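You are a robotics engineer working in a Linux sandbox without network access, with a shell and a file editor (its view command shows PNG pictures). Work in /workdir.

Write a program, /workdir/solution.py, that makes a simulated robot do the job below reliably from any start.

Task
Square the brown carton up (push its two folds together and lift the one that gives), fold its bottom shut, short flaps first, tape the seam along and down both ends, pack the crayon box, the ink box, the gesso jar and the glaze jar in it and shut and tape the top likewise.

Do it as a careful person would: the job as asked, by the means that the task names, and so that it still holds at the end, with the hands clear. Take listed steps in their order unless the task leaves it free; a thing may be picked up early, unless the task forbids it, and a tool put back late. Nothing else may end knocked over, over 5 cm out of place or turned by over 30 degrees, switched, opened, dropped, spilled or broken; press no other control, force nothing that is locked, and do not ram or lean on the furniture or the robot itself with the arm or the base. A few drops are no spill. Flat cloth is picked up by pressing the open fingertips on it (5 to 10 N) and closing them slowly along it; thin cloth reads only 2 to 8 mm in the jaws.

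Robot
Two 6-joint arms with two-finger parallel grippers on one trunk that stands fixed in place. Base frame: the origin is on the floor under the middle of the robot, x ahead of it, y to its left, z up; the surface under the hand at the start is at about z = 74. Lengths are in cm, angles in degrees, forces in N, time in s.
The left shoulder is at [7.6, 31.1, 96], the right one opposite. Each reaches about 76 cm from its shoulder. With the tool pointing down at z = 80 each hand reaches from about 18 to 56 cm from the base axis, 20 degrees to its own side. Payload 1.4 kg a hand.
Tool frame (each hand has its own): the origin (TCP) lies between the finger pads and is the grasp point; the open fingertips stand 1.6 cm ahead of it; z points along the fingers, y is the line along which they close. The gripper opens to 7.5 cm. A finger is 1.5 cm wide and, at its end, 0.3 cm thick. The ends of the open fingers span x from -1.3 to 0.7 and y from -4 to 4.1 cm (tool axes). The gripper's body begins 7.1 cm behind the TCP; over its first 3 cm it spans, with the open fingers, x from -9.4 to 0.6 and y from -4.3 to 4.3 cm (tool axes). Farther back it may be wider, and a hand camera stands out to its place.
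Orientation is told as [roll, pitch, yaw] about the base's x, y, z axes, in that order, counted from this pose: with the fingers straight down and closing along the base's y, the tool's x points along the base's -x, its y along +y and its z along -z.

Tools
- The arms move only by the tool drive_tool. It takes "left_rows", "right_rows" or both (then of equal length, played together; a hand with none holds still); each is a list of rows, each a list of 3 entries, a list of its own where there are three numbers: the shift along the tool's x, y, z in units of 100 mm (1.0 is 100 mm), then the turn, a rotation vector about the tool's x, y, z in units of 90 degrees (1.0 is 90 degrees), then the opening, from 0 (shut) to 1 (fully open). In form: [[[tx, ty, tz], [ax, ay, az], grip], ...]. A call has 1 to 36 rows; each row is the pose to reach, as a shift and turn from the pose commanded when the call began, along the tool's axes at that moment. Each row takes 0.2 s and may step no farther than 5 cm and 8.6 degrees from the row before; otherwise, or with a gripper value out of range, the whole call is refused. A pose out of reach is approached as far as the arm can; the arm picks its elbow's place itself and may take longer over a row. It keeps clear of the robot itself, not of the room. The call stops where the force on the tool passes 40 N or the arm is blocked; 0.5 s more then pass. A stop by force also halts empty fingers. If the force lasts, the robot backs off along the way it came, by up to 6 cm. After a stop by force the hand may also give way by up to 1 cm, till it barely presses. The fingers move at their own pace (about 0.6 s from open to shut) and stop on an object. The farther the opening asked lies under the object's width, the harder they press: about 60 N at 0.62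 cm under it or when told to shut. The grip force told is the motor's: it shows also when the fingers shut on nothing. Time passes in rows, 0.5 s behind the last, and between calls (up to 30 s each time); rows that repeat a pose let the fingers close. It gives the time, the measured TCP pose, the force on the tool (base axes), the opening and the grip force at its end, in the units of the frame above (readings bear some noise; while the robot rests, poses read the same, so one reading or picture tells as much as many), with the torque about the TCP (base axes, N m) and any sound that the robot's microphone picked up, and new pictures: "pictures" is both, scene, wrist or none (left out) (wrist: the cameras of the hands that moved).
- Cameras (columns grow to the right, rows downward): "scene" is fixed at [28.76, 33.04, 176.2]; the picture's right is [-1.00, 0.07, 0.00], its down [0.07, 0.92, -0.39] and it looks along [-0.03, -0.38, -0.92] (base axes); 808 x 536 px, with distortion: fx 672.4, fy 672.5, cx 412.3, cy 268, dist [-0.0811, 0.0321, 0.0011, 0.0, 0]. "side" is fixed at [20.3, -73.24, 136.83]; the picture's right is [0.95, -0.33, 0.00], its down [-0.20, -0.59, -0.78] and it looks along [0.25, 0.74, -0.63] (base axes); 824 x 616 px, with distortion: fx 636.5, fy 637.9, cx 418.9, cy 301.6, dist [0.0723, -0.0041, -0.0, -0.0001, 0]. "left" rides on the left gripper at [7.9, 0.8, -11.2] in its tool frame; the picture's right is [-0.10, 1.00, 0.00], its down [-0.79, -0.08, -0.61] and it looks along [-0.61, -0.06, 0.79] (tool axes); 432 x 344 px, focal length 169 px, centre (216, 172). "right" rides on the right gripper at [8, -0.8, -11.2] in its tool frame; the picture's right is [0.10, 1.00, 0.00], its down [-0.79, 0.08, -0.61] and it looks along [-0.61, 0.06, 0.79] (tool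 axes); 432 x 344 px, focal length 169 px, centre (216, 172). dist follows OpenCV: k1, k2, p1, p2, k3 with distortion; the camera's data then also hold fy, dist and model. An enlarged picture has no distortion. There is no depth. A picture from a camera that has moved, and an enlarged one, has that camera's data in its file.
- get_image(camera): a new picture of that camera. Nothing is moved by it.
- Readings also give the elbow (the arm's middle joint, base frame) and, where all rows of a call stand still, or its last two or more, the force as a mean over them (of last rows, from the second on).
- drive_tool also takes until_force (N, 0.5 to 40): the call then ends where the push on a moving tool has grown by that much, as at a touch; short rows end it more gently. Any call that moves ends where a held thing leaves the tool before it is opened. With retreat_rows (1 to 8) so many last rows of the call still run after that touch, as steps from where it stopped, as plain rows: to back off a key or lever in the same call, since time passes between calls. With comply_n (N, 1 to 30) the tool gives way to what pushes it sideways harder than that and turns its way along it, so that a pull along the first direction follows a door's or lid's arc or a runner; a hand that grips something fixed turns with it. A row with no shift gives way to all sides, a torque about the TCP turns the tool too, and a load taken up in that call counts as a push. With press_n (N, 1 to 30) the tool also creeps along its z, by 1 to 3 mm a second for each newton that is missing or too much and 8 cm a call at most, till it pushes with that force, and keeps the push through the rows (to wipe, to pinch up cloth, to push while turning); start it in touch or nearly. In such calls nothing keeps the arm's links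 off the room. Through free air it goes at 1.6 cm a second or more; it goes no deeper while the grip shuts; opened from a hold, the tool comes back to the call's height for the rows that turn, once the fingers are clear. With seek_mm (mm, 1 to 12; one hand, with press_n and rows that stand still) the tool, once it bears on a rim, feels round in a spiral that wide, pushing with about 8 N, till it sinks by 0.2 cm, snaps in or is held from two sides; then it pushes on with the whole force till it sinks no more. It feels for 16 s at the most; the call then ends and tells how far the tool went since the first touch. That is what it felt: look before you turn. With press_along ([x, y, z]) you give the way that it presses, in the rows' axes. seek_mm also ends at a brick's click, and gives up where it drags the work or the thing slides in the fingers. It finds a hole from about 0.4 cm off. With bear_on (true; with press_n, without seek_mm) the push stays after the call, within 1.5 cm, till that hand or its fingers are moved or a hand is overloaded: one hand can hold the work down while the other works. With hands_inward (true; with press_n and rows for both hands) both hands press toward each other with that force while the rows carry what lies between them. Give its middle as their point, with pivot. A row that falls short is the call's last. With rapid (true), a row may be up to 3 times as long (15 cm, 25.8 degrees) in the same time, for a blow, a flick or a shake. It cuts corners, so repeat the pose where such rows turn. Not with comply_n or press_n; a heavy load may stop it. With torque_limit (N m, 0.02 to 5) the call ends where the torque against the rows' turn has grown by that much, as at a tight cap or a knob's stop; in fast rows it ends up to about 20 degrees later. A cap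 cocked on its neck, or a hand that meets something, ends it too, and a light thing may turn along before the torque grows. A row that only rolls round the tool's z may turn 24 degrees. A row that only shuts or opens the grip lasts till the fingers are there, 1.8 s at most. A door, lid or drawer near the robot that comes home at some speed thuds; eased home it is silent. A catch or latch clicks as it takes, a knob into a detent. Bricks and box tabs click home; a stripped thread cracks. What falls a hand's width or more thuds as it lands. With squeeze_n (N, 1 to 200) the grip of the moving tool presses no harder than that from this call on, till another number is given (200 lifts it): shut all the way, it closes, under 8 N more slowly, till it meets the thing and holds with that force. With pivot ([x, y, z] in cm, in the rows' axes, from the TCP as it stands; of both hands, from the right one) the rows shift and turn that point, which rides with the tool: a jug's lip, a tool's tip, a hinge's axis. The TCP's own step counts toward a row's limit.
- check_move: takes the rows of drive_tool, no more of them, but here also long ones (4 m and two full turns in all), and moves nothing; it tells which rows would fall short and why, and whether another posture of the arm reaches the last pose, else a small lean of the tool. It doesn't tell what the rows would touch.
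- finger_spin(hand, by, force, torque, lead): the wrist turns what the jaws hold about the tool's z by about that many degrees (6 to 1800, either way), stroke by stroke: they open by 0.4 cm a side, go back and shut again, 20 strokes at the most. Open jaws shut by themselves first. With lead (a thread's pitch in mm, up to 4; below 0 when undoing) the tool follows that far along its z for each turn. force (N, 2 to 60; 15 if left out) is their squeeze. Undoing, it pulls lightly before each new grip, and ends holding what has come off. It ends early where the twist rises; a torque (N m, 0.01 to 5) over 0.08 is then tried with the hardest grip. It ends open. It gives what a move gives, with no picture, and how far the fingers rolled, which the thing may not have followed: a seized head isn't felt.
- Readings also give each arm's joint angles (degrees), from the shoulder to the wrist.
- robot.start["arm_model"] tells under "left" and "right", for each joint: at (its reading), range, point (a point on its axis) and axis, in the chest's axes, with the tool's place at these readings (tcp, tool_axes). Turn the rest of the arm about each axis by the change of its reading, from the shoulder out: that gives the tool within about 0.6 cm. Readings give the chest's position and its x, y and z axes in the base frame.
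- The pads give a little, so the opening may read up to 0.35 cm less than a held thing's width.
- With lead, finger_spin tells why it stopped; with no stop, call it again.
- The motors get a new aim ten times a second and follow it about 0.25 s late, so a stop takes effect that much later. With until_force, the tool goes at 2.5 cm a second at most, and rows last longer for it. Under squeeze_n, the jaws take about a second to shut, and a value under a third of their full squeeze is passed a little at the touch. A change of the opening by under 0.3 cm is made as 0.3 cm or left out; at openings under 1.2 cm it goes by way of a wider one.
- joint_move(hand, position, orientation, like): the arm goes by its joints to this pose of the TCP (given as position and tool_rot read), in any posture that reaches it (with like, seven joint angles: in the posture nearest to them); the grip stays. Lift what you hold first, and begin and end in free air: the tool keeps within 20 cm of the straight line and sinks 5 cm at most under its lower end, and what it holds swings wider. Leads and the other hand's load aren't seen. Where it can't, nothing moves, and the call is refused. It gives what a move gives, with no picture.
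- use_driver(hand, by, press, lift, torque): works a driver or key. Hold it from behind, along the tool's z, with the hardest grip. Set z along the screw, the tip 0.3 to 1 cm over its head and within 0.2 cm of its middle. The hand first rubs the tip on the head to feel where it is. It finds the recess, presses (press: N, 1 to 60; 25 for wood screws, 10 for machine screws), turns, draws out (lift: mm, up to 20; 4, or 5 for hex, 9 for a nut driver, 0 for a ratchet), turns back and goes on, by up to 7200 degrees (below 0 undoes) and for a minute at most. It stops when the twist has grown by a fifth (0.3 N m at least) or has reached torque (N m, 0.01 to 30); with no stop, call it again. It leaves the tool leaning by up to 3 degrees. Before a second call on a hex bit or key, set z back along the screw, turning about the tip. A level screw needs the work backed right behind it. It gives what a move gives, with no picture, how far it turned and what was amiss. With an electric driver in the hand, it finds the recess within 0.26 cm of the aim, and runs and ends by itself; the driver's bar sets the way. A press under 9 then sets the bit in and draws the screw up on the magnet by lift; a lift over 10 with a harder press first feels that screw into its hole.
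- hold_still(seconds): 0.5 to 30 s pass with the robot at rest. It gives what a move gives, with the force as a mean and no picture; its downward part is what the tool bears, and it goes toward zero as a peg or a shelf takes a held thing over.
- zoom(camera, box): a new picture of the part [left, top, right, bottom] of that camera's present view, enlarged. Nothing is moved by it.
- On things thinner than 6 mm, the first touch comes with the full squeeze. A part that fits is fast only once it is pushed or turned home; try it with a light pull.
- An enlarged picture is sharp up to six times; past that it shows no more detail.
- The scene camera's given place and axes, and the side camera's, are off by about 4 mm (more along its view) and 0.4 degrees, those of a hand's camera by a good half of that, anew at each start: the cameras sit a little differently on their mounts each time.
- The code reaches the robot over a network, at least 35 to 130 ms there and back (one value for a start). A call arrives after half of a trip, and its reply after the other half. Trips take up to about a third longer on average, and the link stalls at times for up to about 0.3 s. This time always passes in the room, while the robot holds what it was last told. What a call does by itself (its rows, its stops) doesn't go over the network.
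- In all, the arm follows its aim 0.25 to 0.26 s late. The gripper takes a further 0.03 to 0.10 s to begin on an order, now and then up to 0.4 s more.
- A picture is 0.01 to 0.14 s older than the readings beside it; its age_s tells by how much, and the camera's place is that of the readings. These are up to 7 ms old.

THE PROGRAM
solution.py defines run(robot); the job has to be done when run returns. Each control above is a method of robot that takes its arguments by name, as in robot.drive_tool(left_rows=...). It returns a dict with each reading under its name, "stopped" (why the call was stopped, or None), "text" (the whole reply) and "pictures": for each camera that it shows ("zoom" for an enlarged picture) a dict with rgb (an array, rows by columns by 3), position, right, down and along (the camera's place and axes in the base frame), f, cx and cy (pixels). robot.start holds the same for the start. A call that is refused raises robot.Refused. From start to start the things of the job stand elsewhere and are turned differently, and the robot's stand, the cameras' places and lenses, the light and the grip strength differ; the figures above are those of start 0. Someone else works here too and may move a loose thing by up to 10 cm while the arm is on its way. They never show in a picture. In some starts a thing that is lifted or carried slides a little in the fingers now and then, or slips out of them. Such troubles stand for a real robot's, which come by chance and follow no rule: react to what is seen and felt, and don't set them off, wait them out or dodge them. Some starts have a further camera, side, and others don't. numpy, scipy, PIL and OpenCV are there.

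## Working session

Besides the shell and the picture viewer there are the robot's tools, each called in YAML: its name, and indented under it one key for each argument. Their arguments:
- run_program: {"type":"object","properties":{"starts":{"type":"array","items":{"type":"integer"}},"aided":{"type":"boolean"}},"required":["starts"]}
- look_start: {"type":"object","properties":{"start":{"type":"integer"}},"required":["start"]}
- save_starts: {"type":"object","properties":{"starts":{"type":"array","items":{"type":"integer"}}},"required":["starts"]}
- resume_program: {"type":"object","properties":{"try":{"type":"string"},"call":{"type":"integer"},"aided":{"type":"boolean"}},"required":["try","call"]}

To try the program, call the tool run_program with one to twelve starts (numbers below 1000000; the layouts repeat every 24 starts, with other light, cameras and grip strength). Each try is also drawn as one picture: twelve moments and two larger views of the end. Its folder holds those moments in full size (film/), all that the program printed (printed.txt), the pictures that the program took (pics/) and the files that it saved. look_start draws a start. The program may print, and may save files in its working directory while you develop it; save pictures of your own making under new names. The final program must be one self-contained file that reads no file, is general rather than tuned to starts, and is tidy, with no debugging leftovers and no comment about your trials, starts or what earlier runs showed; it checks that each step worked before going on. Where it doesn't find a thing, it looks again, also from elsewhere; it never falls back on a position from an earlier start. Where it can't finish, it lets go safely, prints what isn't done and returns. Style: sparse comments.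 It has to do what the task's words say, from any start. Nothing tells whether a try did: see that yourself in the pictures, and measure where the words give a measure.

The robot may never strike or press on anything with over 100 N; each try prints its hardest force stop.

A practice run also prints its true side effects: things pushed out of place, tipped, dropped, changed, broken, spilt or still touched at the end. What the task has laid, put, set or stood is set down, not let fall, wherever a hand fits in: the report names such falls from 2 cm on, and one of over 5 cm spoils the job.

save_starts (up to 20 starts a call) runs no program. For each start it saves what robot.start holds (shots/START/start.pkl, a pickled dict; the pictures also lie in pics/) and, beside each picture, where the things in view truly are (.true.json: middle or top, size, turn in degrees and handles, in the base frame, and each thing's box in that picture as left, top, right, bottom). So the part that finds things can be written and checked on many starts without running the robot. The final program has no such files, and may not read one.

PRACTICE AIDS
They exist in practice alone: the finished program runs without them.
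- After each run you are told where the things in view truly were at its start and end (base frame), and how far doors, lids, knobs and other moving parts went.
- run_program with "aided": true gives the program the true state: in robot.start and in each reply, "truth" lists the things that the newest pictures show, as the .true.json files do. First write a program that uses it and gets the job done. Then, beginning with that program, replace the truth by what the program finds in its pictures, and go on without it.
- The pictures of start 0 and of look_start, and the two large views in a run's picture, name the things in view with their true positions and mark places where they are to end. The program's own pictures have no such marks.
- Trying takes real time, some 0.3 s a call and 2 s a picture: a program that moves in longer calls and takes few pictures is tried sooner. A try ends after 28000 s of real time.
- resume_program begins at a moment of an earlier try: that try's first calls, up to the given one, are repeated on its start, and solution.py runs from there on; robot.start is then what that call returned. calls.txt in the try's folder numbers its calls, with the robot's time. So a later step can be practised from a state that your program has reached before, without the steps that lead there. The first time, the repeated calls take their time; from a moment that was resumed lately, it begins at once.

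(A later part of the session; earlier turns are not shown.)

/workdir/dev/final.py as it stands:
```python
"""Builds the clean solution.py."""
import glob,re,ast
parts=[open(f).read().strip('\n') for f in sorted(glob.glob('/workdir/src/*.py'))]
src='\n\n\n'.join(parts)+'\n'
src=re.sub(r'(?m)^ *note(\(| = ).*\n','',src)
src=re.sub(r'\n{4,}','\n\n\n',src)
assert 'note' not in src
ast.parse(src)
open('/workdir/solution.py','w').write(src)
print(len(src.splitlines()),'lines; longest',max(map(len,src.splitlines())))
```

View /workdir/tmp/ends.png

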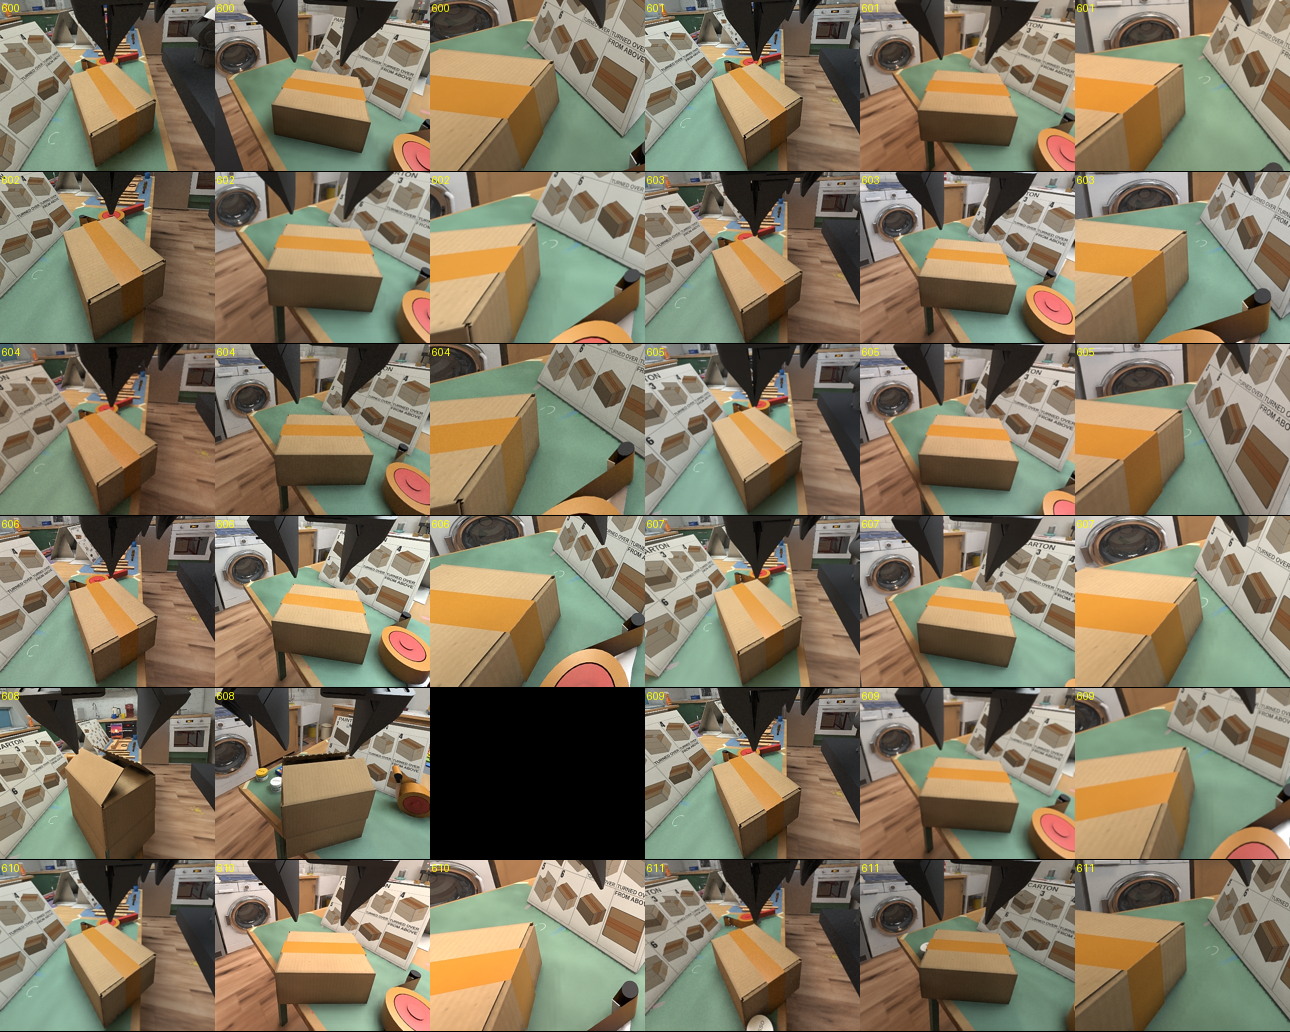

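```bash
cd /workdir; cat src/a_geometry.py src/g_fold.py
```

```text
"""Squares up a carton, tapes its bottom, packs the paint kit in it and tapes the top.

Lengths are in cm, angles in degrees, forces in N. Poses are 4 x 4 matrices in the base frame,
as the cameras see it once arms and cameras have been calibrated against each other.
"""
import re
from copy import deepcopy
from itertools import product

import cv2
import numpy as np
from scipy import ndimage
from scipy.spatial.transform import Rotation

EX, EY, EZ = np.eye(3)
ZERO = np.zeros(3)
DOWN = np.diag([-1.0, 1.0, -1.0])
SIGN = {'left': 1.0, 'right': -1.0}
OTHER = {'left': 'right', 'right': 'left'}


class Trouble(Exception):
    """A step did not go as planned."""


# ---------------------------------------------------------------- geometry

def norm(v):
    return np.linalg.norm(v, axis=-1)


def unit(v):
    return np.asarray(v, float) / norm(v)[..., None]


def sin(a):
    return np.sin(np.radians(a))


def cos(a):
    return np.cos(np.radians(a))


def bearing(v):
    return np.degrees(np.arctan2(v[1], v[0]))


def wrap(a, period=360.0):
    return (a + period / 2) % period - period / 2


def rot(axis, angle=1.0):
    return cv2.Rodrigues(np.asarray(axis, float) * np.radians(angle))[0]


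def rotvec(R):
    return np.degrees(Rotation.from_matrix(R).as_rotvec())


def pose(p=(0, 0, 0), R=np.eye(3)):
    T = np.eye(4)
    T[:3, :3], T[:3, 3] = R, p
    return T


def level(p, yaw=0.0):
    return pose(p, rot(EZ, yaw))


def nudge(x):
    return pose(x[:3], rot(x[3:]))


def inv(T):
    return pose(-T[:3, :3].T @ T[:3, 3], T[:3, :3].T)


def at(T, p):
    return np.asarray(p, float) @ T[:3, :3].T + T[:3, 3]


def moved(T, shift):
    return pose(T[:3, 3] + shift, T[:3, :3])


def apart(A, B):
    """The distance and the turn between two poses."""
    trace = np.trace(A[:3, :3].T @ B[:3, :3])
    return norm(A[:3, 3] - B[:3, 3]), np.degrees(np.arccos(np.clip((trace - 1) / 2, -1, 1)))


def blend(A, B, s):
    return pose(A[:3, 3] * (1 - s) + B[:3, 3] * s, A[:3, :3] @ rot(rotvec(A[:3, :3].T @ B[:3, :3]), s))


def axes(z, x):
    z = unit(z)
    x = unit(x - z * np.dot(x, z))
    return np.column_stack([x, np.cross(z, x), z])


def tool(p, yaw=0.0, pitch=0.0, roll=0.0, twist=0.0, point=(0, 0, 0)):
    """The tool with its `point` at p; from straight down, pitch points it ahead and roll to the left."""
    R = rot(EZ, yaw) @ rot(EY, -pitch) @ rot(EX, roll) @ DOWN @ rot(EZ, twist)
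    return pose(p - R @ point, R)


def carried(T, balls):
    return np.column_stack([at(T, balls[:, :3]), balls[:, 3]])


def beads(a, b, radius, count):
    return np.column_stack([np.linspace(a, b, count), np.full(count, radius)])


def ball_gap(A, B):
    return (norm(A[:, None, :3] - B[None, :, :3]) - A[:, None, 3] - B[None, :, 3]).min()


class Block:
    """A box to keep clear of."""

    def __init__(self, T, low, high):
        self.back, self.low, self.high = inv(T), np.array(low, float), np.array(high, float)

    def gap(self, balls):
        P = at(self.back, balls[:, :3])
        out = np.maximum(self.low - P, P - self.high)
        return (norm(np.maximum(out, 0)) + np.minimum(out.max(1), 0) - balls[:, 3]).min()


# ---------------------------------------------------------------- arms

FINGER = np.array([(0, 0.15, 1.1, 0.55), (-0.6, 0.4, -0.6, 1.0), (-0.8, 0.7, -2.6, 1.3), (-3.0, 0.7, -2.8, 1.2),
                   (-1.0, 1.2, -5.2, 1.6), (-5.0, 1.0, -4.8, 1.5), (-8.2, 1.2, -6.2, 1.7)])
PALM = np.array([(x, y, -8.2, 2.0) for x in (-7.6, -4.4, -1.2) for y in (-2.6, 2.6)]
                + [(-4.4, 0, -12, 3.2), (-4.4, 0, -16.6, 3.8), (8.5, 0, -12, 2.4), (5, 0, -13.2, 1.2), (1.5, 0, -14, 1.2)])
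SPAN = 7.5
TIP = np.array([0, 0, 1.6])


def hand_balls(grip):
    finger = FINGER + [0, grip * SPAN / 2, 0, 0]
    return np.vstack([finger, finger * [1, -1, 1, 1], PALM])


class Arm:
    """Kinematics, softness and calibration of one arm. Joints: turn, shoulder, elbow, pitch, swing, roll."""
    UPPER, FORE, BEND, WRIST, HAND, OFFSET = 26.4, 25.22, 13.76, 7.39, 16.64, 4.39
    LOW = np.array([-148.0, -88, 24, -88, 2, -118])
    HIGH = np.array([173.0, 118, 175, 88, 178, 118])
    # Degrees per N m: what the motors give, and what gives behind them without showing in the readings.
    GIVE = np.degrees(1 / np.array([350, 350, 350, 13.5, 13.5, 10]))
    FLEX = np.array([0, 0.04, 0.04, 0.25, 0.75, 1.0])

    def __init__(self, side):
        self.sign = -SIGN[side]
        self.base = np.array([6.0, 30.0 * SIGN[side], 96.0])
        self.calibrate(np.zeros(18))

    def calibrate(self, x):
        self.offsets, self.mount = x[:6], nudge(x[6:12])
        self.stand = pose(self.base) @ nudge(x[12:]) @ pose(-self.base)

    def links(self, q):
        """A point on each joint's axis, those axes and the tool, for an ideal arm."""
        s, turned = self.sign, rot(EZ, self.sign * q[0])
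        pitched = turned @ rot(EY, q[1] + q[2] + q[3])
        shoulder = self.base + 2.0 * turned[:, 0]
        elbow = shoulder + self.UPPER * turned @ rot(EY, q[1])[:, 2]
        wrist = elbow + self.FORE * turned @ rot(EY, q[1] + q[2] - self.BEND)[:, 2]
        swing = wrist + self.WRIST * pitched[:, 2]
        R = pitched @ rot(EX, s * (q[4] - 90)) @ rot(EZ, s * q[5])
        return (np.array([self.base, shoulder, elbow, wrist, swing, swing]),
                np.array([s * EZ, *[turned[:, 1]] * 3, s * pitched[:, 0], s * R[:, 2]]),
                pose(swing + R @ [self.OFFSET, 0, self.HAND], R))

    def ideal_joints(self, T):
        s, R = self.sign, T[:3, :3]
        v = T[:3, 3] - R @ [self.OFFSET, 0, self.HAND] - self.base
        M = rot(EZ, -bearing(v)) @ R
        pitch = 110 + wrap(bearing([M[2, 2], M[0, 2]]) - 110)
        out, up = norm(v[:2]) - 2.0 - self.WRIST * sin(pitch), v[2] - self.WRIST * cos(pitch)
        stretch = (out ** 2 + up ** 2 - self.UPPER ** 2 - self.FORE ** 2) / (2 * self.UPPER * self.FORE)
        knee = np.degrees(np.arccos(np.clip(stretch, -1, 1)))
        shoulder = bearing([up, out]) - bearing([self.UPPER + self.FORE * cos(knee), self.FORE * sin(knee)])
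        elbow = knee + self.BEND - 100 * max(stretch - 1, 0)
        swing = 90 - s * np.degrees(np.arcsin(np.clip(M[1, 2], -1, 1)))
        return np.array([s * bearing(v), shoulder, elbow, pitch - shoulder - elbow, swing, s * bearing([M[1, 1], M[1, 0]])])

    def joints(self, T):
        return self.ideal_joints(inv(self.stand) @ T)

    def place(self, q):
        return self.stand @ self.links(q)[2]

    def sag(self, q):
        P, A, T = self.links(q)
        masses = [(1.0, (P[1] + P[2]) / 2, 2), (1.0, (P[2] + P[3]) / 2, 3), (0.5, P[4], 4), (0.9, at(T, [-3, 0, -10]), 6)]
        lever = sum(kg * (p - P) * (np.arange(6) < above)[:, None] for kg, p, above in masses)
        return self.FLEX * 0.0981 * (A[:, 1] * lever[:, 0] - A[:, 0] * lever[:, 1])

    def to_readings(self, T):
        q = self.joints(T)
        return self.links(q - self.offsets - self.sag(q))[2]

    def from_readings(self, T, command=None):
        q = self.ideal_joints(T)
        strain = 0 if command is None else (q - self.ideal_joints(command)) * self.FLEX / self.GIVE
        return self.place(q + self.offsets + self.sag(q + self.offsets) + strain)

    def pushing(self, T, *loads):
        """The aim under which the tool stands at T while it exerts each (force, point of the tool)."""
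        q = self.joints(T)
        P, A, U = self.links(q)
        torque = sum((A * np.cross(at(U, point) - P, force)).sum(1) for force, point in loads) / 100
        return self.place(q + (self.GIVE + self.FLEX) * torque) @ inv(self.stand @ U) @ T

    def margin(self, q):
        return min(np.minimum(a - self.LOW, self.HIGH - a).min() for a in (q, q - self.offsets))

    def balls(self, q, grip=0.0, load=None):
        """Hand, load, wrist motor, forearm and, as the last five, the upper arm."""
        P, A, T = self.links(q)
        hand = hand_balls(grip) if load is None else np.vstack([hand_balls(grip), load])
        motor = beads(P[4] - 5 * self.sign * A[4], P[4] - 7.5 * self.sign * A[4], 3.3, 2)
        return carried(self.stand, np.vstack([carried(T, hand), motor, beads(P[4], P[3], 4.2, 3), beads(P[3], P[2], 4.2, 6)[1:],
                                              beads(P[2], P[1], 4.8, 6)[1:]]))


# ---------------------------------------------------------------- squaring, turning and folding

# The corner of the shut fingertips that leads when a hand leans outward.
LEAD = {side: np.array([0.6, -0.3 * sign, 1.6]) for side, sign in SIGN.items()}
TIP_CORNER = 0.28
# Card springs back less the longer it has been held bent.
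CREASE = 8.0
# Where the carton is best placed for each kind of work, and at what yaws.
FOLDING, TAPING, PACKING = ((44, -18), (0, 8)), ((41, -16), (45, 50, 40, 35)), ((39, -21), (10, 15, 20))
note = lambda *a: None


class Folder(Bench):
    fold_trim, taped = 0.3, False

    def push(self, side, T, force, point):
        return self.rig.arm[side].pushing(T, (force, point))

    def square(self):
        """Squeezes the two folds together, follows the right one up and bends it well past square."""
        rig, carton = self.rig, self.carton
        first, error = (2.0 if carton.x[4] < 7 else carton.x[4]), dict.fromkeys(SIGN, 0.0)
        left_fold = lambda: level(np.r_[carton.x[:2], self.table], carton.x[2]) @ pose((LENGTH + WIDTH * cos(first)) / 2 * EY)

        def fold(side, corner):
            if side == 'left':
                return np.array([0, np.interp(corner, [10, 90], [0, 0.3]), np.interp(corner, [70, 105], [0.42, 0.55])])
            wall = WIDTH - np.interp(corner, [20, 60], [0, 0.4])
            return np.array([0, -LENGTH - wall * cos(corner), BOARD + wall * sin(corner) + self.fold_trim])

        def finger(side, W, corner, out, up, stance):
            along, lean, pitch = stance
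            lean += np.interp(corner, [70, 105], [0, 42 - lean]) * (side == 'left')
            p = fold(side, corner) + [along, SIGN[side] * out, up + error[side]]
            return W @ pose(p, rot(EX, -SIGN[side] * lean)) @ tool(ZERO, pitch=pitch, point=LEAD[side])

        def choose_stance():
            blocks, places = self.neighbours(carton), ((first, 1, 0), (first, 1, 8), (75, 0, 0))
            room = lambda stance: min(self.merit(side, [finger(side, left_fold(), *place, stance) for place in places], blocks) for side in SIGN)
            return choose([(along, lean, pitch) for lean in (28, 22) for pitch in (23, 35) for along in (0, -2, 2, -4, 4)],
                          room, 0.3, 'take the folds')

        def squeezing(W, corner, most=16.0):
            diagonal = fold('left', corner) - fold('right', corner)
            moment = min(12 + corner, 70)
            force = min(most, moment * norm(diagonal) / (LENGTH * WIDTH * sin(corner))) * unit(diagonal)
            if corner > 100:
                way = unit(unit(diagonal) + np.interp(corner, [100, 125], [0, 1]) * (np.array([0, 0.3, -1]) - unit(diagonal)))
                force = way * moment / WIDTH / (way @ [0, sin(corner), cos(corner)])
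            forces = {'left': -force[1] * EY, 'right': force}
            return {side: self.push(side, finger(side, W, corner, 0, 0, stance), W[:3, :3] @ forces[side], LEAD[side]) for side in SIGN}

        def tip(side):
            return at(inv(W) @ rig.tcp(side), LEAD[side]) - error[side] * EZ

        rig.grip = dict.fromkeys(SIGN, 0.0)
        self.hover(carton, lambda: {side: finger(side, left_fold(), first, 1, 8, choose_stance()) for side in SIGN})
        W, stance = left_fold(), choose_stance()
        beside = lambda out, up: {side: finger(side, W, first, out, up, stance) for side in SIGN}
        rig.glide(beside(1, 3), beside(1, 0.8), cm=1.5)
        low = [side for side in SIGN if fold(side, first)[2] < 2]
        for depth in (0.3, 0.1):
            sunk = {side: finger(side, W, first, 1, TIP_CORNER - depth - fold(side, first)[2], stance) for side in low}
            rig.glide({side: self.push(side, sunk[side], -3 * EZ, LEAD[side]) for side in low}, cm=0.4, rest=1)
            error.update({side: error[side] + tip(side)[2] - TIP_CORNER for side in low})
            note('touch', error, rig.now['left_contact_force'], rig.now['right_contact_force'])
        rig.glide(beside(1, 0.5))
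        trims = rig.settle(beside(0.6, 0), LEAD)
        note('settled', tip('left'), tip('right'), trims)
        rig.glide({side: moved(T, trims[side]) for side, T in beside(-0.8, 0).items()}, cm=0.3, rest=1)
        note('touching', tip('left'), tip('right'))
        W = W @ pose(EY * np.mean([tip(side)[1] - fold(side, first)[1] for side in SIGN]))
        half = max(first, 45)
        corners = [first] + [a for a in (3, 4, 5, 6, 7, 8.5, 10, 13, 16, 20, 24, 28, 32, 36, 40, 45) if a > first]
        opening = [squeezing(W, first, 4)] + [squeezing(W, a, min(16, 9 + a)) for a in corners]
        rig.glide(*opening, cm=0.7, rest=1)
        slack = norm(tip('left') - tip('right')) - norm(fold('left', half) - fold('right', half))
        note('slack', slack)
        if not -4.5 < slack < 1.4:
            rig.glide(*(opening[::-2] if slack > 0 else []), beside(1.5, 0.5), cm=1)
            self.fold_trim += 0.2 if slack > 0 else -0.25
            raise Trouble('the carton did not give' if slack > 0 else 'a fingertip slipped off its fold')
        x, y, _ = self.spots(True)[0]
        goal = level([x, min(y + LENGTH / 2, W[1, 3] - 5 * (first < 45)), self.table])
        carton.x[:5] = x, goal[1, 3] - LENGTH / 2, 0, self.table, 90
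        rig.glide(*[squeezing(moved(blend(W, goal, s), 0.6 * EZ), half) for s in np.linspace(0, 1, 8)], cm=1, deg=3)
        rig.glide(*[squeezing(goal, a) for a in np.linspace(half, 105, 24)], cm=1, rest=1)
        rig.glide(*[{'left': finger('left', goal, 105, out, up, stance)} for out, up in ((0.5, 0.3), (5, 5), (10, 9))], cm=1.5)
        rig.glide(*[{'right': squeezing(goal, a)['right']} for a in np.linspace(105, 135, 14)], cm=1)
        rig.wait(CREASE)
        back = [blend(finger('right', goal, a, 0, 0, stance), squeezing(goal, a)['right'], (a - 85) / 75) for a in np.linspace(135, 85, 16)]
        rig.glide(*[{'right': T} for T in back + [finger('right', goal, 75, 2, 2, stance)]], cm=1.2)

    def turn(self, goals, tipping):
        """Takes the carton between two fingertips to one of the goals (x, y, yaw), if told so tipping it away from the robot."""
        rig, carton = self.rig, self.carton
        outline = at(inv(carton.frame()), carton.shape().edges)
        balance = (cos(carton.x[5:]).mean() - cos(carton.lower).mean()) * 1.25 * EZ
        hold = balance if not tipping else balance - 4.2 * carton.frame()[:3, :3].T @ rot(EZ, carton.x[2]) @ EX
        squeeze, blocks = 7 if tipping or self.taped else 5, self.neighbours(carton)
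        # Set askew, the fingertips are nearer on a turned carton, and keep an untaped one from folding flat again.
        askew = 0.06 * carton.x[2] * (not tipping) if self.taped else 0.2 * carton.lying + 0.03 * (90 - carton.x[4])
        inward, walls = unit([askew * self.taped, LENGTH / 2, 0]), [Touched(carton.shape())]

        def hand(side, goal, stance, s, out, lift, force=0.0):
            (pitch, last_pitch), lean, swing = stance
            x, y, yaw = carton.x[:3] + s * (goal - carton.x[:3])
            R = rot(EZ, yaw) @ rot(EY, 90 * s * tipping) @ rot(EZ, -carton.x[2]) @ carton.frame()[:3, :3]
            K, sign = pose([x, y, self.table - (outline @ R[2]).min() + lift], R), SIGN[side]
            p = hold + sign * np.array([askew, LENGTH / 2 + BOARD + out, 0])
            T = tool(at(K, p), yaw * (1 - swing), pitch + s * (last_pitch - pitch), -sign * lean, sign * 12, LEAD[side])
            return self.push(side, T, -sign * force * R @ inward, LEAD[side])

        def stance(side, goal):
            pitches = [(62, -5), (62, 5), (55, 5), (70, 15), (62, 20), (62, 30)] if tipping else [(30, 30), (45, 45), (15, 15), (45, 20), (20, 45)]
            places = [(0, 4, 4), (0, 3, 0), (1, 3, 0)] + [(s, 0, 0.7, squeeze) for s in np.linspace(0, 1, 5)]
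            room = lambda stance: min(self.merit(side, [hand(side, goal, stance, *place) for place in places], blocks),
                                      self.merit(side, [hand(side, goal, stance, 0, 1.4, 0)], walls))
            return best(product(pitches, (40, 33, 48), (0, 0.4) if tipping else (0, 0.4, 0.6, 0.85)), room, 0.7)

        rig.grip = dict.fromkeys(SIGN, 0.0)
        goal = choose(goals[:24:2], lambda goal: min(stance(side, goal)[0] for side in SIGN), 0.7, 'take the carton')
        self.hover(carton, lambda: {side: hand(side, goal, stance(side, goal)[1], 0, 4, 4) for side in SIGN})
        stances = {side: stance(side, goal)[1] for side in SIGN}
        note('stances', goal, *stances.values())
        hands = lambda *where: {side: hand(side, goal, stances[side], *where) for side in SIGN}
        rig.glide(hands(0, 2.5, 0), cm=1.5)
        rig.glide(hands(0, 0, 0), hands(0, 0, 0, squeeze), cm=0.6, rest=1)
        if abs(norm(np.subtract(*[at(rig.tcp(side), LEAD[side]) for side in SIGN])) - LENGTH) > 2.2:
            raise Trouble('the fingertips missed the carton')
        way = [hands(s, 0, min(0.7, 7 * s) * tipping, squeeze) for s in np.linspace(0, 1, 17)[1:]]
        end = [hands(1, 0, -0.2, squeeze), hands(1, 0, 0), hands(1, 3, 0)]
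        carton.x[:3] = goal
        if tipping:
            carton.tip_over()
        rig.glide(*way, cm=1.2, deg=4)
        rig.glide(*end[:2], cm=0.5)
        rig.glide(*end[2:], cm=1)

    def make_room(self, room, place, least):
        """Moves the carton until it stands square and has enough room(spot)."""
        for _ in range(3):
            here = room(self.carton.x[:3]) if abs(self.carton.x[4] - 90) < 9 else -np.inf
            spots = self.ranked(room, *place) if here < least else []
            if not spots or room(spots[0]) < here + 0.5:
                return
            note('make room', here, spots[0], room(spots[0]))
            self.turn(spots, False)
            self.inspect()

    def fold_short_flaps(self):
        """Bends both short flaps in at once, so that the carton stays put, and far enough for them to stay there."""
        rig, carton = self.rig, self.carton
        self.make_room(self.folding_room(self.neighbours(carton)), FOLDING, 0.2)
        first, last, rest = min(carton.x[5 + flap] for flap in SHORT), 122, 70

        def finger(side, stance, angle, off=0.0, up=0.0, force=0.0):
            sign, rim = SIGN[side], carton.rim()
            pitch, lean, across = stance
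            lean += np.interp(angle, [-40, 0, 120], [30, 15, 0])
            along, normal = np.array([0, -sign * sin(angle), cos(angle)]), np.array([0, sign * cos(angle), sin(angle)])
            point = TIP + 0.6 * max(sin(angle), 0) * EX
            p = [across, sign * LENGTH / 2, up - BOARD] + 6.3 * along + (BOARD + off) * normal
            return self.push(side, rim @ tool(p, 0, pitch, -sign * lean, point=point), -force * rim[:3, :3] @ normal, point)

        def stance(side):
            blocks = self.neighbours(carton)
            shapes = {a: blocks + [Touched(carton.bent(SHORT, a))] for a in np.linspace(0, last, 4)}
            room = lambda stance: min(self.merit(side, [finger(side, stance, first, 4), finger(side, stance, rest - 20, 0, 6)], blocks),
                                      *(self.merit(side, [finger(side, stance, a)], shapes[a]) for a in shapes))
            return choose(product((30, 22, 38, 46), (17, 25, 33), (1, 2.5, -0.5)), room, 0.4, 'bend the short flaps')

        rig.grip = dict.fromkeys(SIGN, 0.0)
        self.hover(carton, lambda: {side: finger(side, stance(side), first, 4) for side in SIGN})
        stances = {side: stance(side) for side in SIGN}
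        note('stances', *stances.values())
        fingers = lambda *where: {side: finger(side, stances[side], *where) for side in SIGN}
        sweep = [fingers(a, 0, 0, min(0.04 * (a - first), 3)) for a in np.arange(last, first, -8)[::-1]]
        rig.glide(fingers(first, 4), *sweep, cm=1.2)
        rig.wait(CREASE)
        rig.glide(*[fingers(a) for a in np.linspace(last, rest - 20, 5)[1:]], fingers(rest - 20, 0, 6), cm=1.5)
        carton.x[[5 + flap for flap in SHORT]] = rest

    def flap_pinch(self, rim, flap, tilt, angle, out=0.0):
        """The left hand round the left end of a long flap."""
        sign = 1 if flap == FAR else -1
        F = rim @ pose([sign * (WIDTH - BOARD) / 2, 0, 0], rot(EY, -sign * angle))
        return F @ pose([0, 9 + out, 5.5], rot(EX, tilt) @ axes(-EY, -EZ)) @ pose(-TIP)

    def flap_tilt(self, rim, flap, blocks, first=0.0):
        """The room that the best tilt of that hand leaves, and the tilt."""
        places = (first, 6), (first, 0), (42, 6), (60, 0), (78, 0)
        room = lambda tilt: self.merit('left', [self.flap_pinch(rim, flap, tilt, *place) for place in places], blocks, 0.5)
        return best((20, 24, 28) if flap == FAR else (10, 20, 28, 35), room, 1)

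    def folding_room(self, blocks):
        return lambda spot: min(self.flap_tilt(self.carton.rim(spot), flap, blocks, min(self.carton.x[5 + flap], 0))[0] for flap in LONG)

    def fold_long_flap(self, flap, pick_goal=None):
        """Bends a long flap in over the short ones; if told so, then draws the carton by it to pick_goal(tilt)."""
        rig, carton = self.rig, self.carton
        self.make_room(self.folding_room(self.neighbours(carton)), FOLDING, -0.2)
        first, tilt = carton.x[5 + flap], lambda: self.flap_tilt(carton.rim(), flap, self.neighbours(carton), first)[1]
        pinch = lambda angle, out=0.0: {'left': self.flap_pinch(carton.rim(), flap, chosen, angle, out)}
        bending = lambda angle: {'left': self.push('left', pinch(angle)['left'], -3 * EZ, TIP)}
        holder = lambda back: {'right': carton.rim() @ tool([2.3, 0, -1.2], 0, 28, point=TIP + [0.6, 0, back])}
        holding = max(carton.x[5 + FAR], carton.x[5 + NEAR]) < 25
        rig.grip = {'left': 0.5, 'right': 1.0}
        self.hover(carton, lambda: {'left': self.flap_pinch(carton.rim(), flap, tilt(), first, 6), **(holder(11.5) if holding else {})})
        chosen = tilt()
        goal = pick_goal(chosen) if pick_goal else None
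        note('tilt', chosen, goal)
        rig.glide(pinch(first), cm=1.5)
        if not 0.05 < rig.jaws('left', 0.0, squeeze_n=40) < 0.9:
            raise Trouble('the fingers missed the flap')
        if holding:
            rig.glide(holder(6), cm=2)
            rig.glide(holder(0), cm=0.7)
            rig.glide(*map(bending, np.linspace(first, 47, 8)), cm=0.7)
            rig.glide(holder(13), cm=2)
        rig.glide(*map(bending, np.linspace(47 if holding else first, 78, 8)), cm=0.7)
        rig.wait(CREASE)
        rig.glide(*map(pinch, np.linspace(78, 42, 6)), cm=0.8)
        carton.x[5 + flap] = 42
        if goal is not None:
            stations, start = [], carton.x[:3].copy()
            for s in np.linspace(0, 1, 9):
                carton.x[:3] = start + s * (goal - start)
                stations.append(pinch(42))
            rig.glide(*stations, cm=1.2, deg=3, rest=1)
        rig.jaws('left', 0.3)
        rig.glide(pinch(42, 6), cm=1.5)
```

```bash
cd /workdir; cat src/d_calibrate.py; python3 dev/final.py; python3 -m pyflakes solution.py 2>&1 | head
```

```text
# ---------------------------------------------------------------- calibration

# Varied postures from which the hand cameras see the table.
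POSTURES = {
    'left': [(30, 11, 105, 45, 108, 15), (36, 4, 101, 42, 96, -29), (5, -9, 109, 66, 56, -72), (15, 14, 88, 45, 58, -93),
             (17, 17, 113, 34, 64, -88), (-7, -7, 147, 24, 37, -106), (73, 22, 83, 48, 117, -78), (69, 8, 86, 67, 101, -106),
             (18, 24, 76, 59, 52, 42), (1, 24, 68, 62, 57, 66), (45, 30, 94, 30, 77, 73)],
    'right': [(8, 18, 113, 59, 118, 16), (-34, 4, 136, 6, 65, 33), (-18, 12, 125, -4, 83, 11), (-47, -17, 114, 72, 44, -13),
              (0, -25, 137, 23, 86, 55), (15, 7, 78, 70, 112, 106), (37, 51, 51, 69, 124, 93), (7, 13, 123, -5, 95, 104),
              (30, 44, 54, 65, 84, -36), (35, 38, 82, 45, 83, -80), (-12, 0, 96, 56, 49, -81)]}
# Expected errors: joint offsets, camera mount and stand of each arm, then the scene camera.
ARM_SPREAD = [1.5, 1.5, 1.5, 3, 3, 4] + [0.15] * 6 + [0.6, 0.6, 0.3, 0.3, 0.3, 0.01]
SPREAD = np.array(ARM_SPREAD * 2 + [0.3, 0.3, 0.5, 0.25, 0.25, 0.25])
OWN_FINGERS = np.array([(0.5, 0.41), (0.61, 0.62), (0.72, 0.7), (0.72, 0.84), (0.65, 1), (0.35, 1), (0.29, 0.84), (0.29, 0.68), (0.39, 0.62)])


def features(view, on_hand):
    mask = np.full(view.rgb.shape[:2], 255, np.uint8)
    if on_hand:
        cv2.fillPoly(mask, [(OWN_FINGERS * view.size).astype(np.int32)], 0)
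    keys, marks = cv2.SIFT_create(contrastThreshold=0.02).detectAndCompute(cv2.cvtColor(view.rgb, cv2.COLOR_RGB2GRAY), mask)
    if len(keys) < 2:
        return np.zeros((2, 3)), np.zeros((2, 128)), np.zeros(2)
    sizes = np.degrees([key.size / view.K[0, 0] for key in keys])
    return view.rays(np.array([key.pt for key in keys]) - 0.25), np.sqrt(marks / marks.sum(1, keepdims=True)), sizes


def matches(shots):
    """For each feature seen twice: both pictures, both rays and the noise to expect."""
    found, pairs = [features(view, camera in SIGN) for camera, view in shots], []
    for i, j in product(range(len(shots)), repeat=2):
        if j < i and norm(shots[i][1].eye - shots[j][1].eye) > 4:
            (rays_i, marks_i, sizes_i), (rays_j, marks_j, sizes_j) = found[i], found[j]
            likeness = marks_i @ marks_j.T
            best = likeness.argmax(1)
            second, first = np.sqrt(np.maximum(2 - 2 * np.partition(likeness, -2)[:, -2:], 0)).T
            good = np.flatnonzero((first < 0.75 * second) & (likeness.argmax(0)[best] == np.arange(len(best))))
            if len(good) >= 6:
                pairs.append((np.full(len(good), i), np.full(len(good), j), rays_i[good], rays_j[best[good]],
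                              0.06 + 0.02 * np.maximum(sizes_i[good], sizes_j[best[good]])))
    if not pairs:
        raise Trouble('the cameras have nothing in common to calibrate by')
    return [np.concatenate(column) for column in zip(*pairs)]


def miss(A, B, rays_a, rays_b):
    """By what angle each pair of rays fails to meet."""
    a, b = np.einsum('nij,nj->ni', A[:, :3, :3], rays_a), np.einsum('nij,nj->ni', B[:, :3, :3], rays_b)
    across = unit(B[:, :3, 3] - A[:, :3, 3])
    na, nb = np.cross(across, a), np.cross(across, b)
    return np.degrees((na * b).sum(1) / np.sqrt(norm(na) ** 2 + norm(nb) ** 2 + 1e-3))


def adjust(cameras, pairs):
    """The errors under which most rays meet, and how many do. `cameras` gives the pictures' poses for given errors."""
    x, step = np.zeros(len(SPREAD)), 1e-3
    C = cameras(x)
    near = abs(miss(C[pairs[0]], C[pairs[1]], pairs[2], pairs[3])) < 9
    i, j, rays_i, rays_j, noise = (column[near] for column in pairs)
    nudges, rows = [nudge(d * step) for d in np.eye(6)], np.arange(len(i))
    for scale in np.repeat([2, 0.6, 0.2, 0.1], 4):
        C = cameras(x)
        error = miss(C[i], C[j], rays_i, rays_j)
        by_camera = np.zeros((len(i), len(C), 6))
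        for k, N in enumerate(nudges):
            by_camera[rows, i, k] = miss((C @ N)[i], C[j], rays_i, rays_j) - error
            by_camera[rows, j, k] = miss(C[i], (C @ N)[j], rays_i, rays_j) - error
        changes = [np.linalg.inv(C) @ cameras(x + d * step) for d in np.eye(len(x))]
        by_error = np.array([np.column_stack([D[:, :3, 3], rotvec(D[:, :3, :3])]).ravel() for D in changes])
        J = by_camera.reshape(len(i), -1) @ by_error.T / step ** 2
        spread = np.maximum(noise, scale)
        weight = 0.3 / (spread * (1 + (error / spread) ** 2)) ** 2
        x = x - np.linalg.solve(J.T @ (J * weight[:, None]) + np.diag(SPREAD ** -2), J.T @ (weight * error) + x / SPREAD ** 2)
    C = cameras(x)
    return x, int((abs(miss(C[i], C[j], rays_i, rays_j)) < 2 * noise).sum())


def calibrate(rig, blocks):
    """Finds the errors of arms and cameras from features seen in several pictures. Returns the corrected views."""
    shots, readings = [], []
    rig.grip = dict.fromkeys(SIGN, 0.0)
    for side in SIGN:
        rig.travel(side, PARK[side], blocks)
    for side in SIGN:
        for T in [rig.arm[side].place(np.array(q, float)) for q in POSTURES[side]]:
            rig.travel(side, T, blocks)
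            shots.append((side, rig.view(side)))
            readings.append(rig.reading(side))
        rig.travel(side, PARK[side], blocks)
    shots += [('scene', rig.view('scene')), ('scene', rig.view('scene', np.array([52, -12, 76]), 36))]
    seen = [(side, rig.arm[side].ideal_joints(T)) for (side, _), T in zip(shots, readings)]
    seen = [(side, q + rig.arm[side].sag(q)) for side, q in seen]

    def cameras(x):
        for side, part in zip(SIGN, (x[:18], x[18:36])):
            rig.arm[side].calibrate(part)
        rig.scene_error = nudge(x[36:])
        hands = [rig.arm[side].place(q + rig.arm[side].offsets) @ rig.mount[side] @ rig.arm[side].mount for side, q in seen]
        return np.array(hands + [rig.camera_pose('scene')] * 2)

    x, agreeing = adjust(cameras, matches(shots))
    rig.aims.clear()
    if agreeing < 300:
        raise Trouble('arms and cameras could not be calibrated')
    return [View(view.picture, T, carried(T @ inv(view.T), view.robot) if camera in SIGN else view.robot)
            for (camera, view), T in zip(shots, cameras(x))]


2079 lines; longest 148
python3.13: No module named pyflakes
```

```bash
cd /workdir; python3 - <<'E'
import ast,re,collections
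src=open('solution.py').read(); t=ast.parse(src)
words=collections.Counter(re.findall(r'[A-Za-z_]\w*',src))
for n in ast.walk(t):
    if isinstance(n,(ast.FunctionDef,ast.ClassDef)) and words[n.name]<2: print('unused',n.name)
    if isinstance(n,ast.FunctionDef):
        st=collections.Counter(); ld=collections.Counter()
        for m in ast.walk(n):
            if isinstance(m,ast.Name): (st if isinstance(m.ctx,ast.Store) else ld)[m.id]+=1
        for k in st:
            if not ld[k] and k!='_': print('unused local',n.name,k)
        for a in n.args.args:
            if not ld[a.arg] and a.arg!='self': print('unused arg',n.name,a.arg)
for n in t.body:
    if isinstance(n,ast.Assign):
        for m in ast.walk(n.targets[0]):
            if isinstance(m,ast.Name) and words[m.id]<2: print('unused const',m.id)
E
cat dev/dryall.sh; dev/dryall.sh 18 2>&1 | tail -30 | cut -c1-160
```

```text
#!/bin/bash
# dryall.sh LAST layouts...
L=$1; shift; ks=${@:-$(seq 0 23)}
export OMP_NUM_THREADS=1 OPENBLAS_NUM_THREADS=1
echo $ks | tr ' ' '\n' | xargs -P 2 -I{} sh -c "python3 /workdir/dev/dry.py $L {} > /workdir/tmp/dry_{}.txt 2>&1"
for k in $ks; do cat /workdir/tmp/dry_$k.txt; done | sed "s/'//g; s/<lambda>, //; s/, glide\]/]/; s/\.0,/,/g; s/    stage/   /"
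12 calls 318 time 796 cpu 8 [[43,-16,0],[41,-16,45],[40,-22,10],[41,-16,45]] l:ink l>42,3(12)
13 calls 318 time 794 cpu 8 [[41,-12,0],[41,-16,45],[42,-20,10],[41,-16,45]] l:ink l>40,3(11)
    1 cray 0.3 [square]
14 calls 332 time 833 cpu 10 [[45,-12,0],[45,-16,45],[44,-19,20],[45,-14,45]] l:cra l>42,3(5) l:ink l>45,3(8)
15 calls 318 time 789 cpu 10 [[41,-12,0],[41,-16,45],[45,-18,20],[40,-14,45]] l:ink l>39,6(11)
    1 gess -0.3 [square]
    11 margin r 3.6 [[16, 33, 66, 84, 55, -95.0], [hover, travel, travel]]
16 calls 346 time 854 cpu 9 [[41,-12,0],[41,-16,45],[43,-19,15],[41,-14,45]] l:cra l>41,3(8) l:ink l>41,3(8) l:ges l>41,3(8)
    1 cray 0.2 [square]
17 calls 318 time 795 cpu 9 [[41,-13,0],[41,-16,45],[42,-20,15],[41,-16,45]] l:gla l>41,3(8)
    1 cray -0.2 [square]
    1 ink  -1.0 [square]
    1 tape 0.0 [square]
18 calls 332 time 829 cpu 11 [[47,-12,0],[47,-16,50],[43,-19,20],[47,-14,50]] l:cra l>50,3(11) l:ink l>50,6(11)
    1 gess -0.4 [square]
    1 tape 0.1 [square]
    6 end 0.0 
19 calls 304 time 764 cpu 9 [[41,-19,0],[41,-20,50],[41,-22,10],[41,-16,45]]
    1 tape -0.6 [square]
    6 end 0.1 
20 calls 332 time 819 cpu 11 [[41,-12,0],[41,-16,45],[44,-19,15],[41,-16,45]] l:cra l>39,3(11) l:ink l>39,3(11)
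21 calls 332 time 823 cpu 13 [[46,-18,0],[46,-20,45],[45,-24,10],[46,-16,45]] l:cra l>52,9(6) l:ink l>52,9(6)
    1 take the folds 0.1 [-4, 22, 35]
    1 gess -0.0 [square]
    6 end 0.0 
22 calls 346 time 857 cpu 11 [[41,-12,0],[41,-16,45],[44,-18,20],[41,-14,45]] l:cra l>41,3(8) l:ink l>50,6(17) l:gla l>41,3(8)
    1 gess -0.1 [square]
    1 tape -0.4 [square]
23 calls 318 time 795 cpu 9 [[42,-13,0],[42,-16,45],[42,-20,10],[42,-16,45]] l:ink l>48,3(12)
    1 gess -0.3 [square]
```

```bash
cd /workdir; grep -l -i -E "Traceback|Error|giving" tmp/dry_*.txt; python3 dev/final.py; cp solution.py tmp/final_094.py; cp -r src tmp/src_bak12
```

```text
2079 lines; longest 148
```

run_program:
  starts: [612,613,614,615,616,617,618,619,620,621,622,623]

```text
start 612: the program ran to its end; ended at 1182 s after 520 calls; force stops 0; side effects: none; picture: runs/094_start612/film.png
truly, at the start (base frame, cm): brown carton middle [41.3, -13.8, 74.2], turned -82.0 degrees; crayon box middle [43.4, 8.1, 75.2], turned -59.0 degrees; brown carton inside top [36.8, -14.4, 82.3], turned -82.0 degrees; ink box middle [61.2, 9.3, 75.8], turned -15.0 degrees; gesso jar middle [31.4, 2.0, 76.0], turned -92.0 degrees; glaze jar middle [33.1, 11.9, 76.0], turned -20.0 degrees; brown carton left bottom flap middle [32.2, -12.0, 74.8], turned to 0.0 degrees (shut 90.0, open 0.0); brown carton front bottom flap middle [32.2, -15.0, 74.2], turned to 0.0 degrees (shut 90.0, open 0.0); brown carton left wall middle [40.9, -10.8, 74.8], turned to 2.0 degrees (shut 90.0, open 0.0); brown carton back bottom flap middle [34.3, -30.9, 75.1], turned to 0.0 degrees (shut 90.0, open 0.0); brown carton back wall middle [43.4, -29.7, 75.1], turned to 178.0 degrees (shut 90.0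, open 0.0); brown carton left top flap middle [49.5, -9.7, 74.8], turned to 0.0 degrees (shut 90.0, open 0.0); brown carton front top flap middle [50.3, -12.6, 74.2], turned to 0.0 degrees (shut 90.0, open 0.0); brown carton right bottom flap middle [35.1, -33.8, 74.5], turned to -0.0 degrees (shut 90.0, open 0.0); brown carton right wall middle [43.8, -32.7, 74.5], turned to 2.0 degrees (shut 90.0, open 0.0); brown carton back top flap middle [52.4, -28.5, 75.1], turned to 0.0 degrees (shut 90.0, open 0.0)
truly, at the end (base frame, cm): brown carton middle [46.7, -10.1, 79.2], turned -45.0 degrees; crayon box middle [39.9, -10.2, 75.9], turned -50.0 degrees; brown carton inside top [40.9, -15.9, 74.8], turned -45.0 degrees; ink box middle [35.0, -14.1, 76.5], turned 136.0 degrees; gesso jar middle [46.1, -16.0, 76.7], turned 166.0 degrees; glaze jar middle [43.7, -23.1, 76.7], turned -127.0 degrees; easel top rail middle [45.0, -64.5, 74.7], turned 0.0 degrees; easel mast middle [45.4, -70.0, 74.6], turned -90.0 degrees; red tape gun middle [51.2, -51.9, 76.9], turned -6.0 degrees; easel upright middle [45.5, -75.0, 74.7], turned -90.0 degrees; ledge peg middle [32.5, -84.0, 75.8], turned -90.0 degrees; brown carton back wall middle [35.1, -21.7, 79.2], turned to 90.1 degrees (shut 90.0, open 0.0); easel upright middle [45.5, -80.0, 74.7], turned -90.0 degrees; brown carton back top flap middle [38.0, -18.9, 84.3], turned to 90.1 degrees (shut 90.0, open 0.0); ledge peg middle [32.5, -88.5, 75.8], turned -90.0 degrees; brown carton right top flap middle [45.9, -21.0, 83.9], turned to 90.0 degrees (shut 90.0, open 0.0)
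truly, parts that move: brown carton left bottom flap turns from 90 (shut) to 0 (open) degrees: 0 at the start, 0 to 122.5 on the way, 89.7 at the end; brown carton front bottom flap turns from 90 (shut) to 0 (open) degrees: 0 at the start, -0.7 to 90.3 on the way, 90 at the end; brown carton left wall turns from 90 (shut) to 0 (open) degrees: 2 at the start, 2 to 135 on the way, 89.9 at the end; brown carton back bottom flap turns from 90 (shut) to 0 (open) degrees: 0 at the start, -1.2 to 90.3 on the way, 90 at the end; brown carton back wall turns from 90 (shut) to 0 (open) degrees: 178 at the start, 45 to 178 on the way, 90.1 at the end; brown carton left top flap turns from 90 (shut) to 0 (open) degrees: 0 at the start, -1.3 to 115.3 on the way, 90 at the end; brown carton front top flap turns from 90 (shut) to 0 (open) degrees: 0 at the start, 0 to 90.3 on the way, 90.3 at the end; brown carton right bottom flap turns from 90 (shut) to 0 (open) degrees: -0 at the start, -0 to 117.5 on the way, 89.7 at the end
Trying again: a move was cut short: out of reach.
The carton is packed and taped.

start 613: the program ran to its end; ended at 1184 s after 523 calls; force stops 0; side effects: none; picture: runs/094_start613/film.png
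truly, at the start (base frame, cm): crayon box middle [45.9, 9.9, 75.2], turned -130.0 degrees; brown carton inside top [39.5, -8.5, 82.3], turned -90.0 degrees; ink box middle [58.0, 14.1, 75.8], turned 30.0 degrees; gesso jar middle [28.5, 10.2, 76.0], turned 116.0 degrees; glaze jar middle [32.9, 18.5, 76.0], turned -66.0 degrees; brown carton left bottom flap middle [35.3, -5.5, 74.8], turned to 0.0 degrees (shut 90.0, open 0.0); brown carton front bottom flap middle [34.9, -8.5, 74.2], turned to 0.0 degrees (shut 90.0, open 0.0); brown carton back bottom flap middle [34.9, -24.5, 75.1], turned to 0.0 degrees (shut 90.0, open 0.0); brown carton left wall middle [44.0, -5.5, 74.8], turned to 2.0 degrees (shut 90.0, open 0.0); brown carton right bottom flap middle [35.2, -27.5, 74.5], turned to -0.0 degrees (shut 90.0, open 0.0); brown carton back wall middle [44.0, -24.5, 75.1], turned to 178.0 degrees (shut 90.0, open 0.0); brown carton right wall middle [44.0, -27.5, 74.5], turned to 2.0 degrees (shut 90.0, open 0.0); brown carton left top flap middle [52.7, -5.5, 74.8], turned to 0.0 degrees (shut 90.0, open 0.0); brown carton front top flap middle [53.1, -8.5, 74.2], turned to 0.0 degrees (shut 90.0, open 0.0); brown carton back top flap middle [53.1, -24.5, 75.1], turned to 0.0 degrees (shut 90.0, open 0.0); brown carton right top flap middle [52.7, -27.5, 74.5], turned to -0.0 degrees (shut 90.0, open 0.0)
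truly, at the end (base frame, cm): brown carton middle [47.8, -10.3, 79.2], turned -45.0 degrees; crayon box middle [40.9, -10.2, 75.9], turned -49.0 degrees; brown carton inside top [42.0, -16.1, 74.8], turned -45.0 degrees; ink box middle [36.3, -14.2, 76.5], turned -45.0 degrees; gesso jar middle [47.3, -16.2, 76.7], turned 15.0 degrees; glaze jar middle [44.6, -22.5, 76.7], turned -173.0 degrees; easel top rail middle [45.0, -59.5, 74.7], turned 0.0 degrees; easel mast middle [45.4, -65.0, 74.6], turned -90.0 degrees; ledge peg middle [32.5, -79.0, 75.8], turned -90.0 degrees; red tape gun middle [46.4, -46.0, 76.9], turned 0.0 degrees; easel upright middle [45.5, -70.0, 74.7], turned -90.0 degrees; easel upright middle [45.5, -75.0, 74.7], turned -90.0 degrees; ledge peg middle [32.5, -83.5, 75.8], turned -90.0 degrees; brown carton back wall middle [36.3, -22.0, 79.2], turned to 90.3 degrees (shut 90.0, open 0.0); brown carton back top flap middle [39.2, -19.1, 84.3], turned to 90.1 degrees (shut 90.0, open 0.0); brass rail nut middle [32.5, -89.0, 74.7], turned 180.0 degrees
truly, parts that move: brown carton left bottom flap turns from 90 (shut) to 0 (open) degrees: 0 at the start, 0 to 117.1 on the way, 89.7 at the end; brown carton front bottom flap turns from 90 (shut) to 0 (open) degrees: 0 at the start, -0.6 to 90.3 on the way, 90 at the end; brown carton back bottom flap turns from 90 (shut) to 0 (open) degrees: 0 at the start, -1.2 to 90.3 on the way, 90 at the end; brown carton left wall turns from 90 (shut) to 0 (open) degrees: 2 at the start, 2 to 135 on the way, 89.7 at the end; brown carton right bottom flap turns from 90 (shut) to 0 (open) degrees: -0 at the start, -0 to 123.1 on the way, 89.7 at the end; brown carton back wall turns from 90 (shut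) to 0 (open) degrees: 178 at the start, 45 to 178 on the way, 90.3 at the end; brown carton right wall turns from 90 (shut) to 0 (open) degrees: 2 at the start, 2 to 135 on the way, 89.7 at the end; brown carton left top flap turns from 90 (shut) to 0 (open) degrees: 0 at the start, -1.5 to 115 on the way, 90 at the end
The carton is packed and taped.

start 614: the program ran to its end; ended at 1278 s after 567 calls; force stops 0; side effects: none; picture: runs/094_start614/film.png
truly, at the start (base frame, cm): crayon box middle [54.1, 18.7, 75.2], turned -1.0 degrees; brown carton inside top [42.0, -2.6, 82.3], turned -89.0 degrees; ink box middle [66.9, 16.0, 75.8], turned -75.0 degrees; gesso jar middle [41.5, 14.7, 76.0], turned 11.0 degrees; glaze jar middle [42.2, 22.5, 76.0], turned -73.0 degrees; brown carton front bottom flap middle [37.3, -2.7, 74.2], turned to 0.0 degrees (shut 90.0, open 0.0); brown carton left bottom flap middle [37.6, 0.4, 74.8], turned to 0.0 degrees (shut 90.0, open 0.0); brown carton back bottom flap middle [37.7, -18.7, 75.1], turned to 0.0 degrees (shut 90.0, open 0.0); brown carton right bottom flap middle [38.2, -21.7, 74.5], turned to -0.0 degrees (shut 90.0, open 0.0); brown carton left wall middle [46.4, 0.6, 74.8], turned to 2.0 degrees (shut 90.0, open 0.0); brown carton back wall middle [46.8, -18.4, 75.1], turned to 178.0 degrees (shut 90.0, open 0.0); brown carton right wall middle [46.9, -21.5, 74.5], turned to 2.0 degrees (shut 90.0, open 0.0); brown carton left top flap middle [55.1, 0.8, 74.8], turned to 0.0 degrees (shut 90.0, open 0.0); brown carton front top flap middle [55.6, -2.2, 74.2], turned to 0.0 degrees (shut 90.0, open 0.0); brown carton back top flap middle [56.0, -18.2, 75.1], turned to 0.0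 degrees (shut 90.0, open 0.0); brown carton right top flap middle [55.7, -21.2, 74.5], turned to -0.0 degrees (shut 90.0, open 0.0)
truly, at the end (base frame, cm): brown carton middle [51.1, -6.3, 79.2], turned -40.0 degrees; crayon box middle [44.4, -7.1, 75.9], turned -45.0 degrees; brown carton inside top [45.8, -12.5, 74.8], turned -40.0 degrees; ink box middle [39.7, -10.8, 76.5], turned 140.0 degrees; gesso jar middle [51.8, -12.5, 76.7], turned -63.0 degrees; glaze jar middle [49.2, -19.4, 76.7], turned -175.0 degrees; ledge peg middle [42.5, -74.0, 75.8], turned -90.0 degrees; ledge peg middle [42.5, -78.5, 75.8], turned -90.0 degrees; easel top rail middle [55.0, -54.5, 74.7], turned 0.0 degrees; easel mast middle [55.4, -60.0, 74.6], turned -90.0 degrees; easel upright middle [55.5, -65.0, 74.7], turned -90.0 degrees; easel upright middle [55.5, -70.0, 74.7], turned -90.0 degrees; brown carton back wall middle [40.6, -18.8, 79.2], turned to 90.3 degrees (shut 90.0, open 0.0)
truly, parts that move: brown carton front bottom flap turns from 90 (shut) to 0 (open) degrees: 0 at the start, -0.8 to 90.3 on the way, 90 at the end; brown carton left bottom flap turns from 90 (shut) to 0 (open) degrees: 0 at the start, 0 to 122.1 on the way, 89.8 at the end; brown carton back bottom flap turns from 90 (shut) to 0 (open) degrees: 0 at the start, -1.2 to 90.3 on the way, 90 at the end; brown carton right bottom flap turns from 90 (shut) to 0 (open) degrees: -0 at the start, -0 to 117.5 on the way, 89.8 at the end; brown carton left wall turns from 90 (shut) to 0 (open) degrees: 2 at the start, 2 to 135 on the way, 89.7 at the end; brown carton back wall turns from 90 (shut) to 0 (open) degrees: 178 at the start, 45 to 178 on the way, 90.3 at the end; brown carton right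 wall turns from 90 (shut) to 0 (open) degrees: 2 at the start, 2 to 135 on the way, 89.7 at the end; brown carton left top flap turns from 90 (shut) to 0 (open) degrees: 0 at the start, -1.7 to 115.6 on the way, 89.9 at the end
Trying again: a move was cut short: stopped in row 1 (left hand): the held thing left the tool; the commanded pose is now the measured one.
The carton is packed and taped.

start 615: the program ran to its end; ended at 1179 s after 525 calls; force stops 1, the hardest at 47 N; side effects: none; picture: runs/094_start615/film.png
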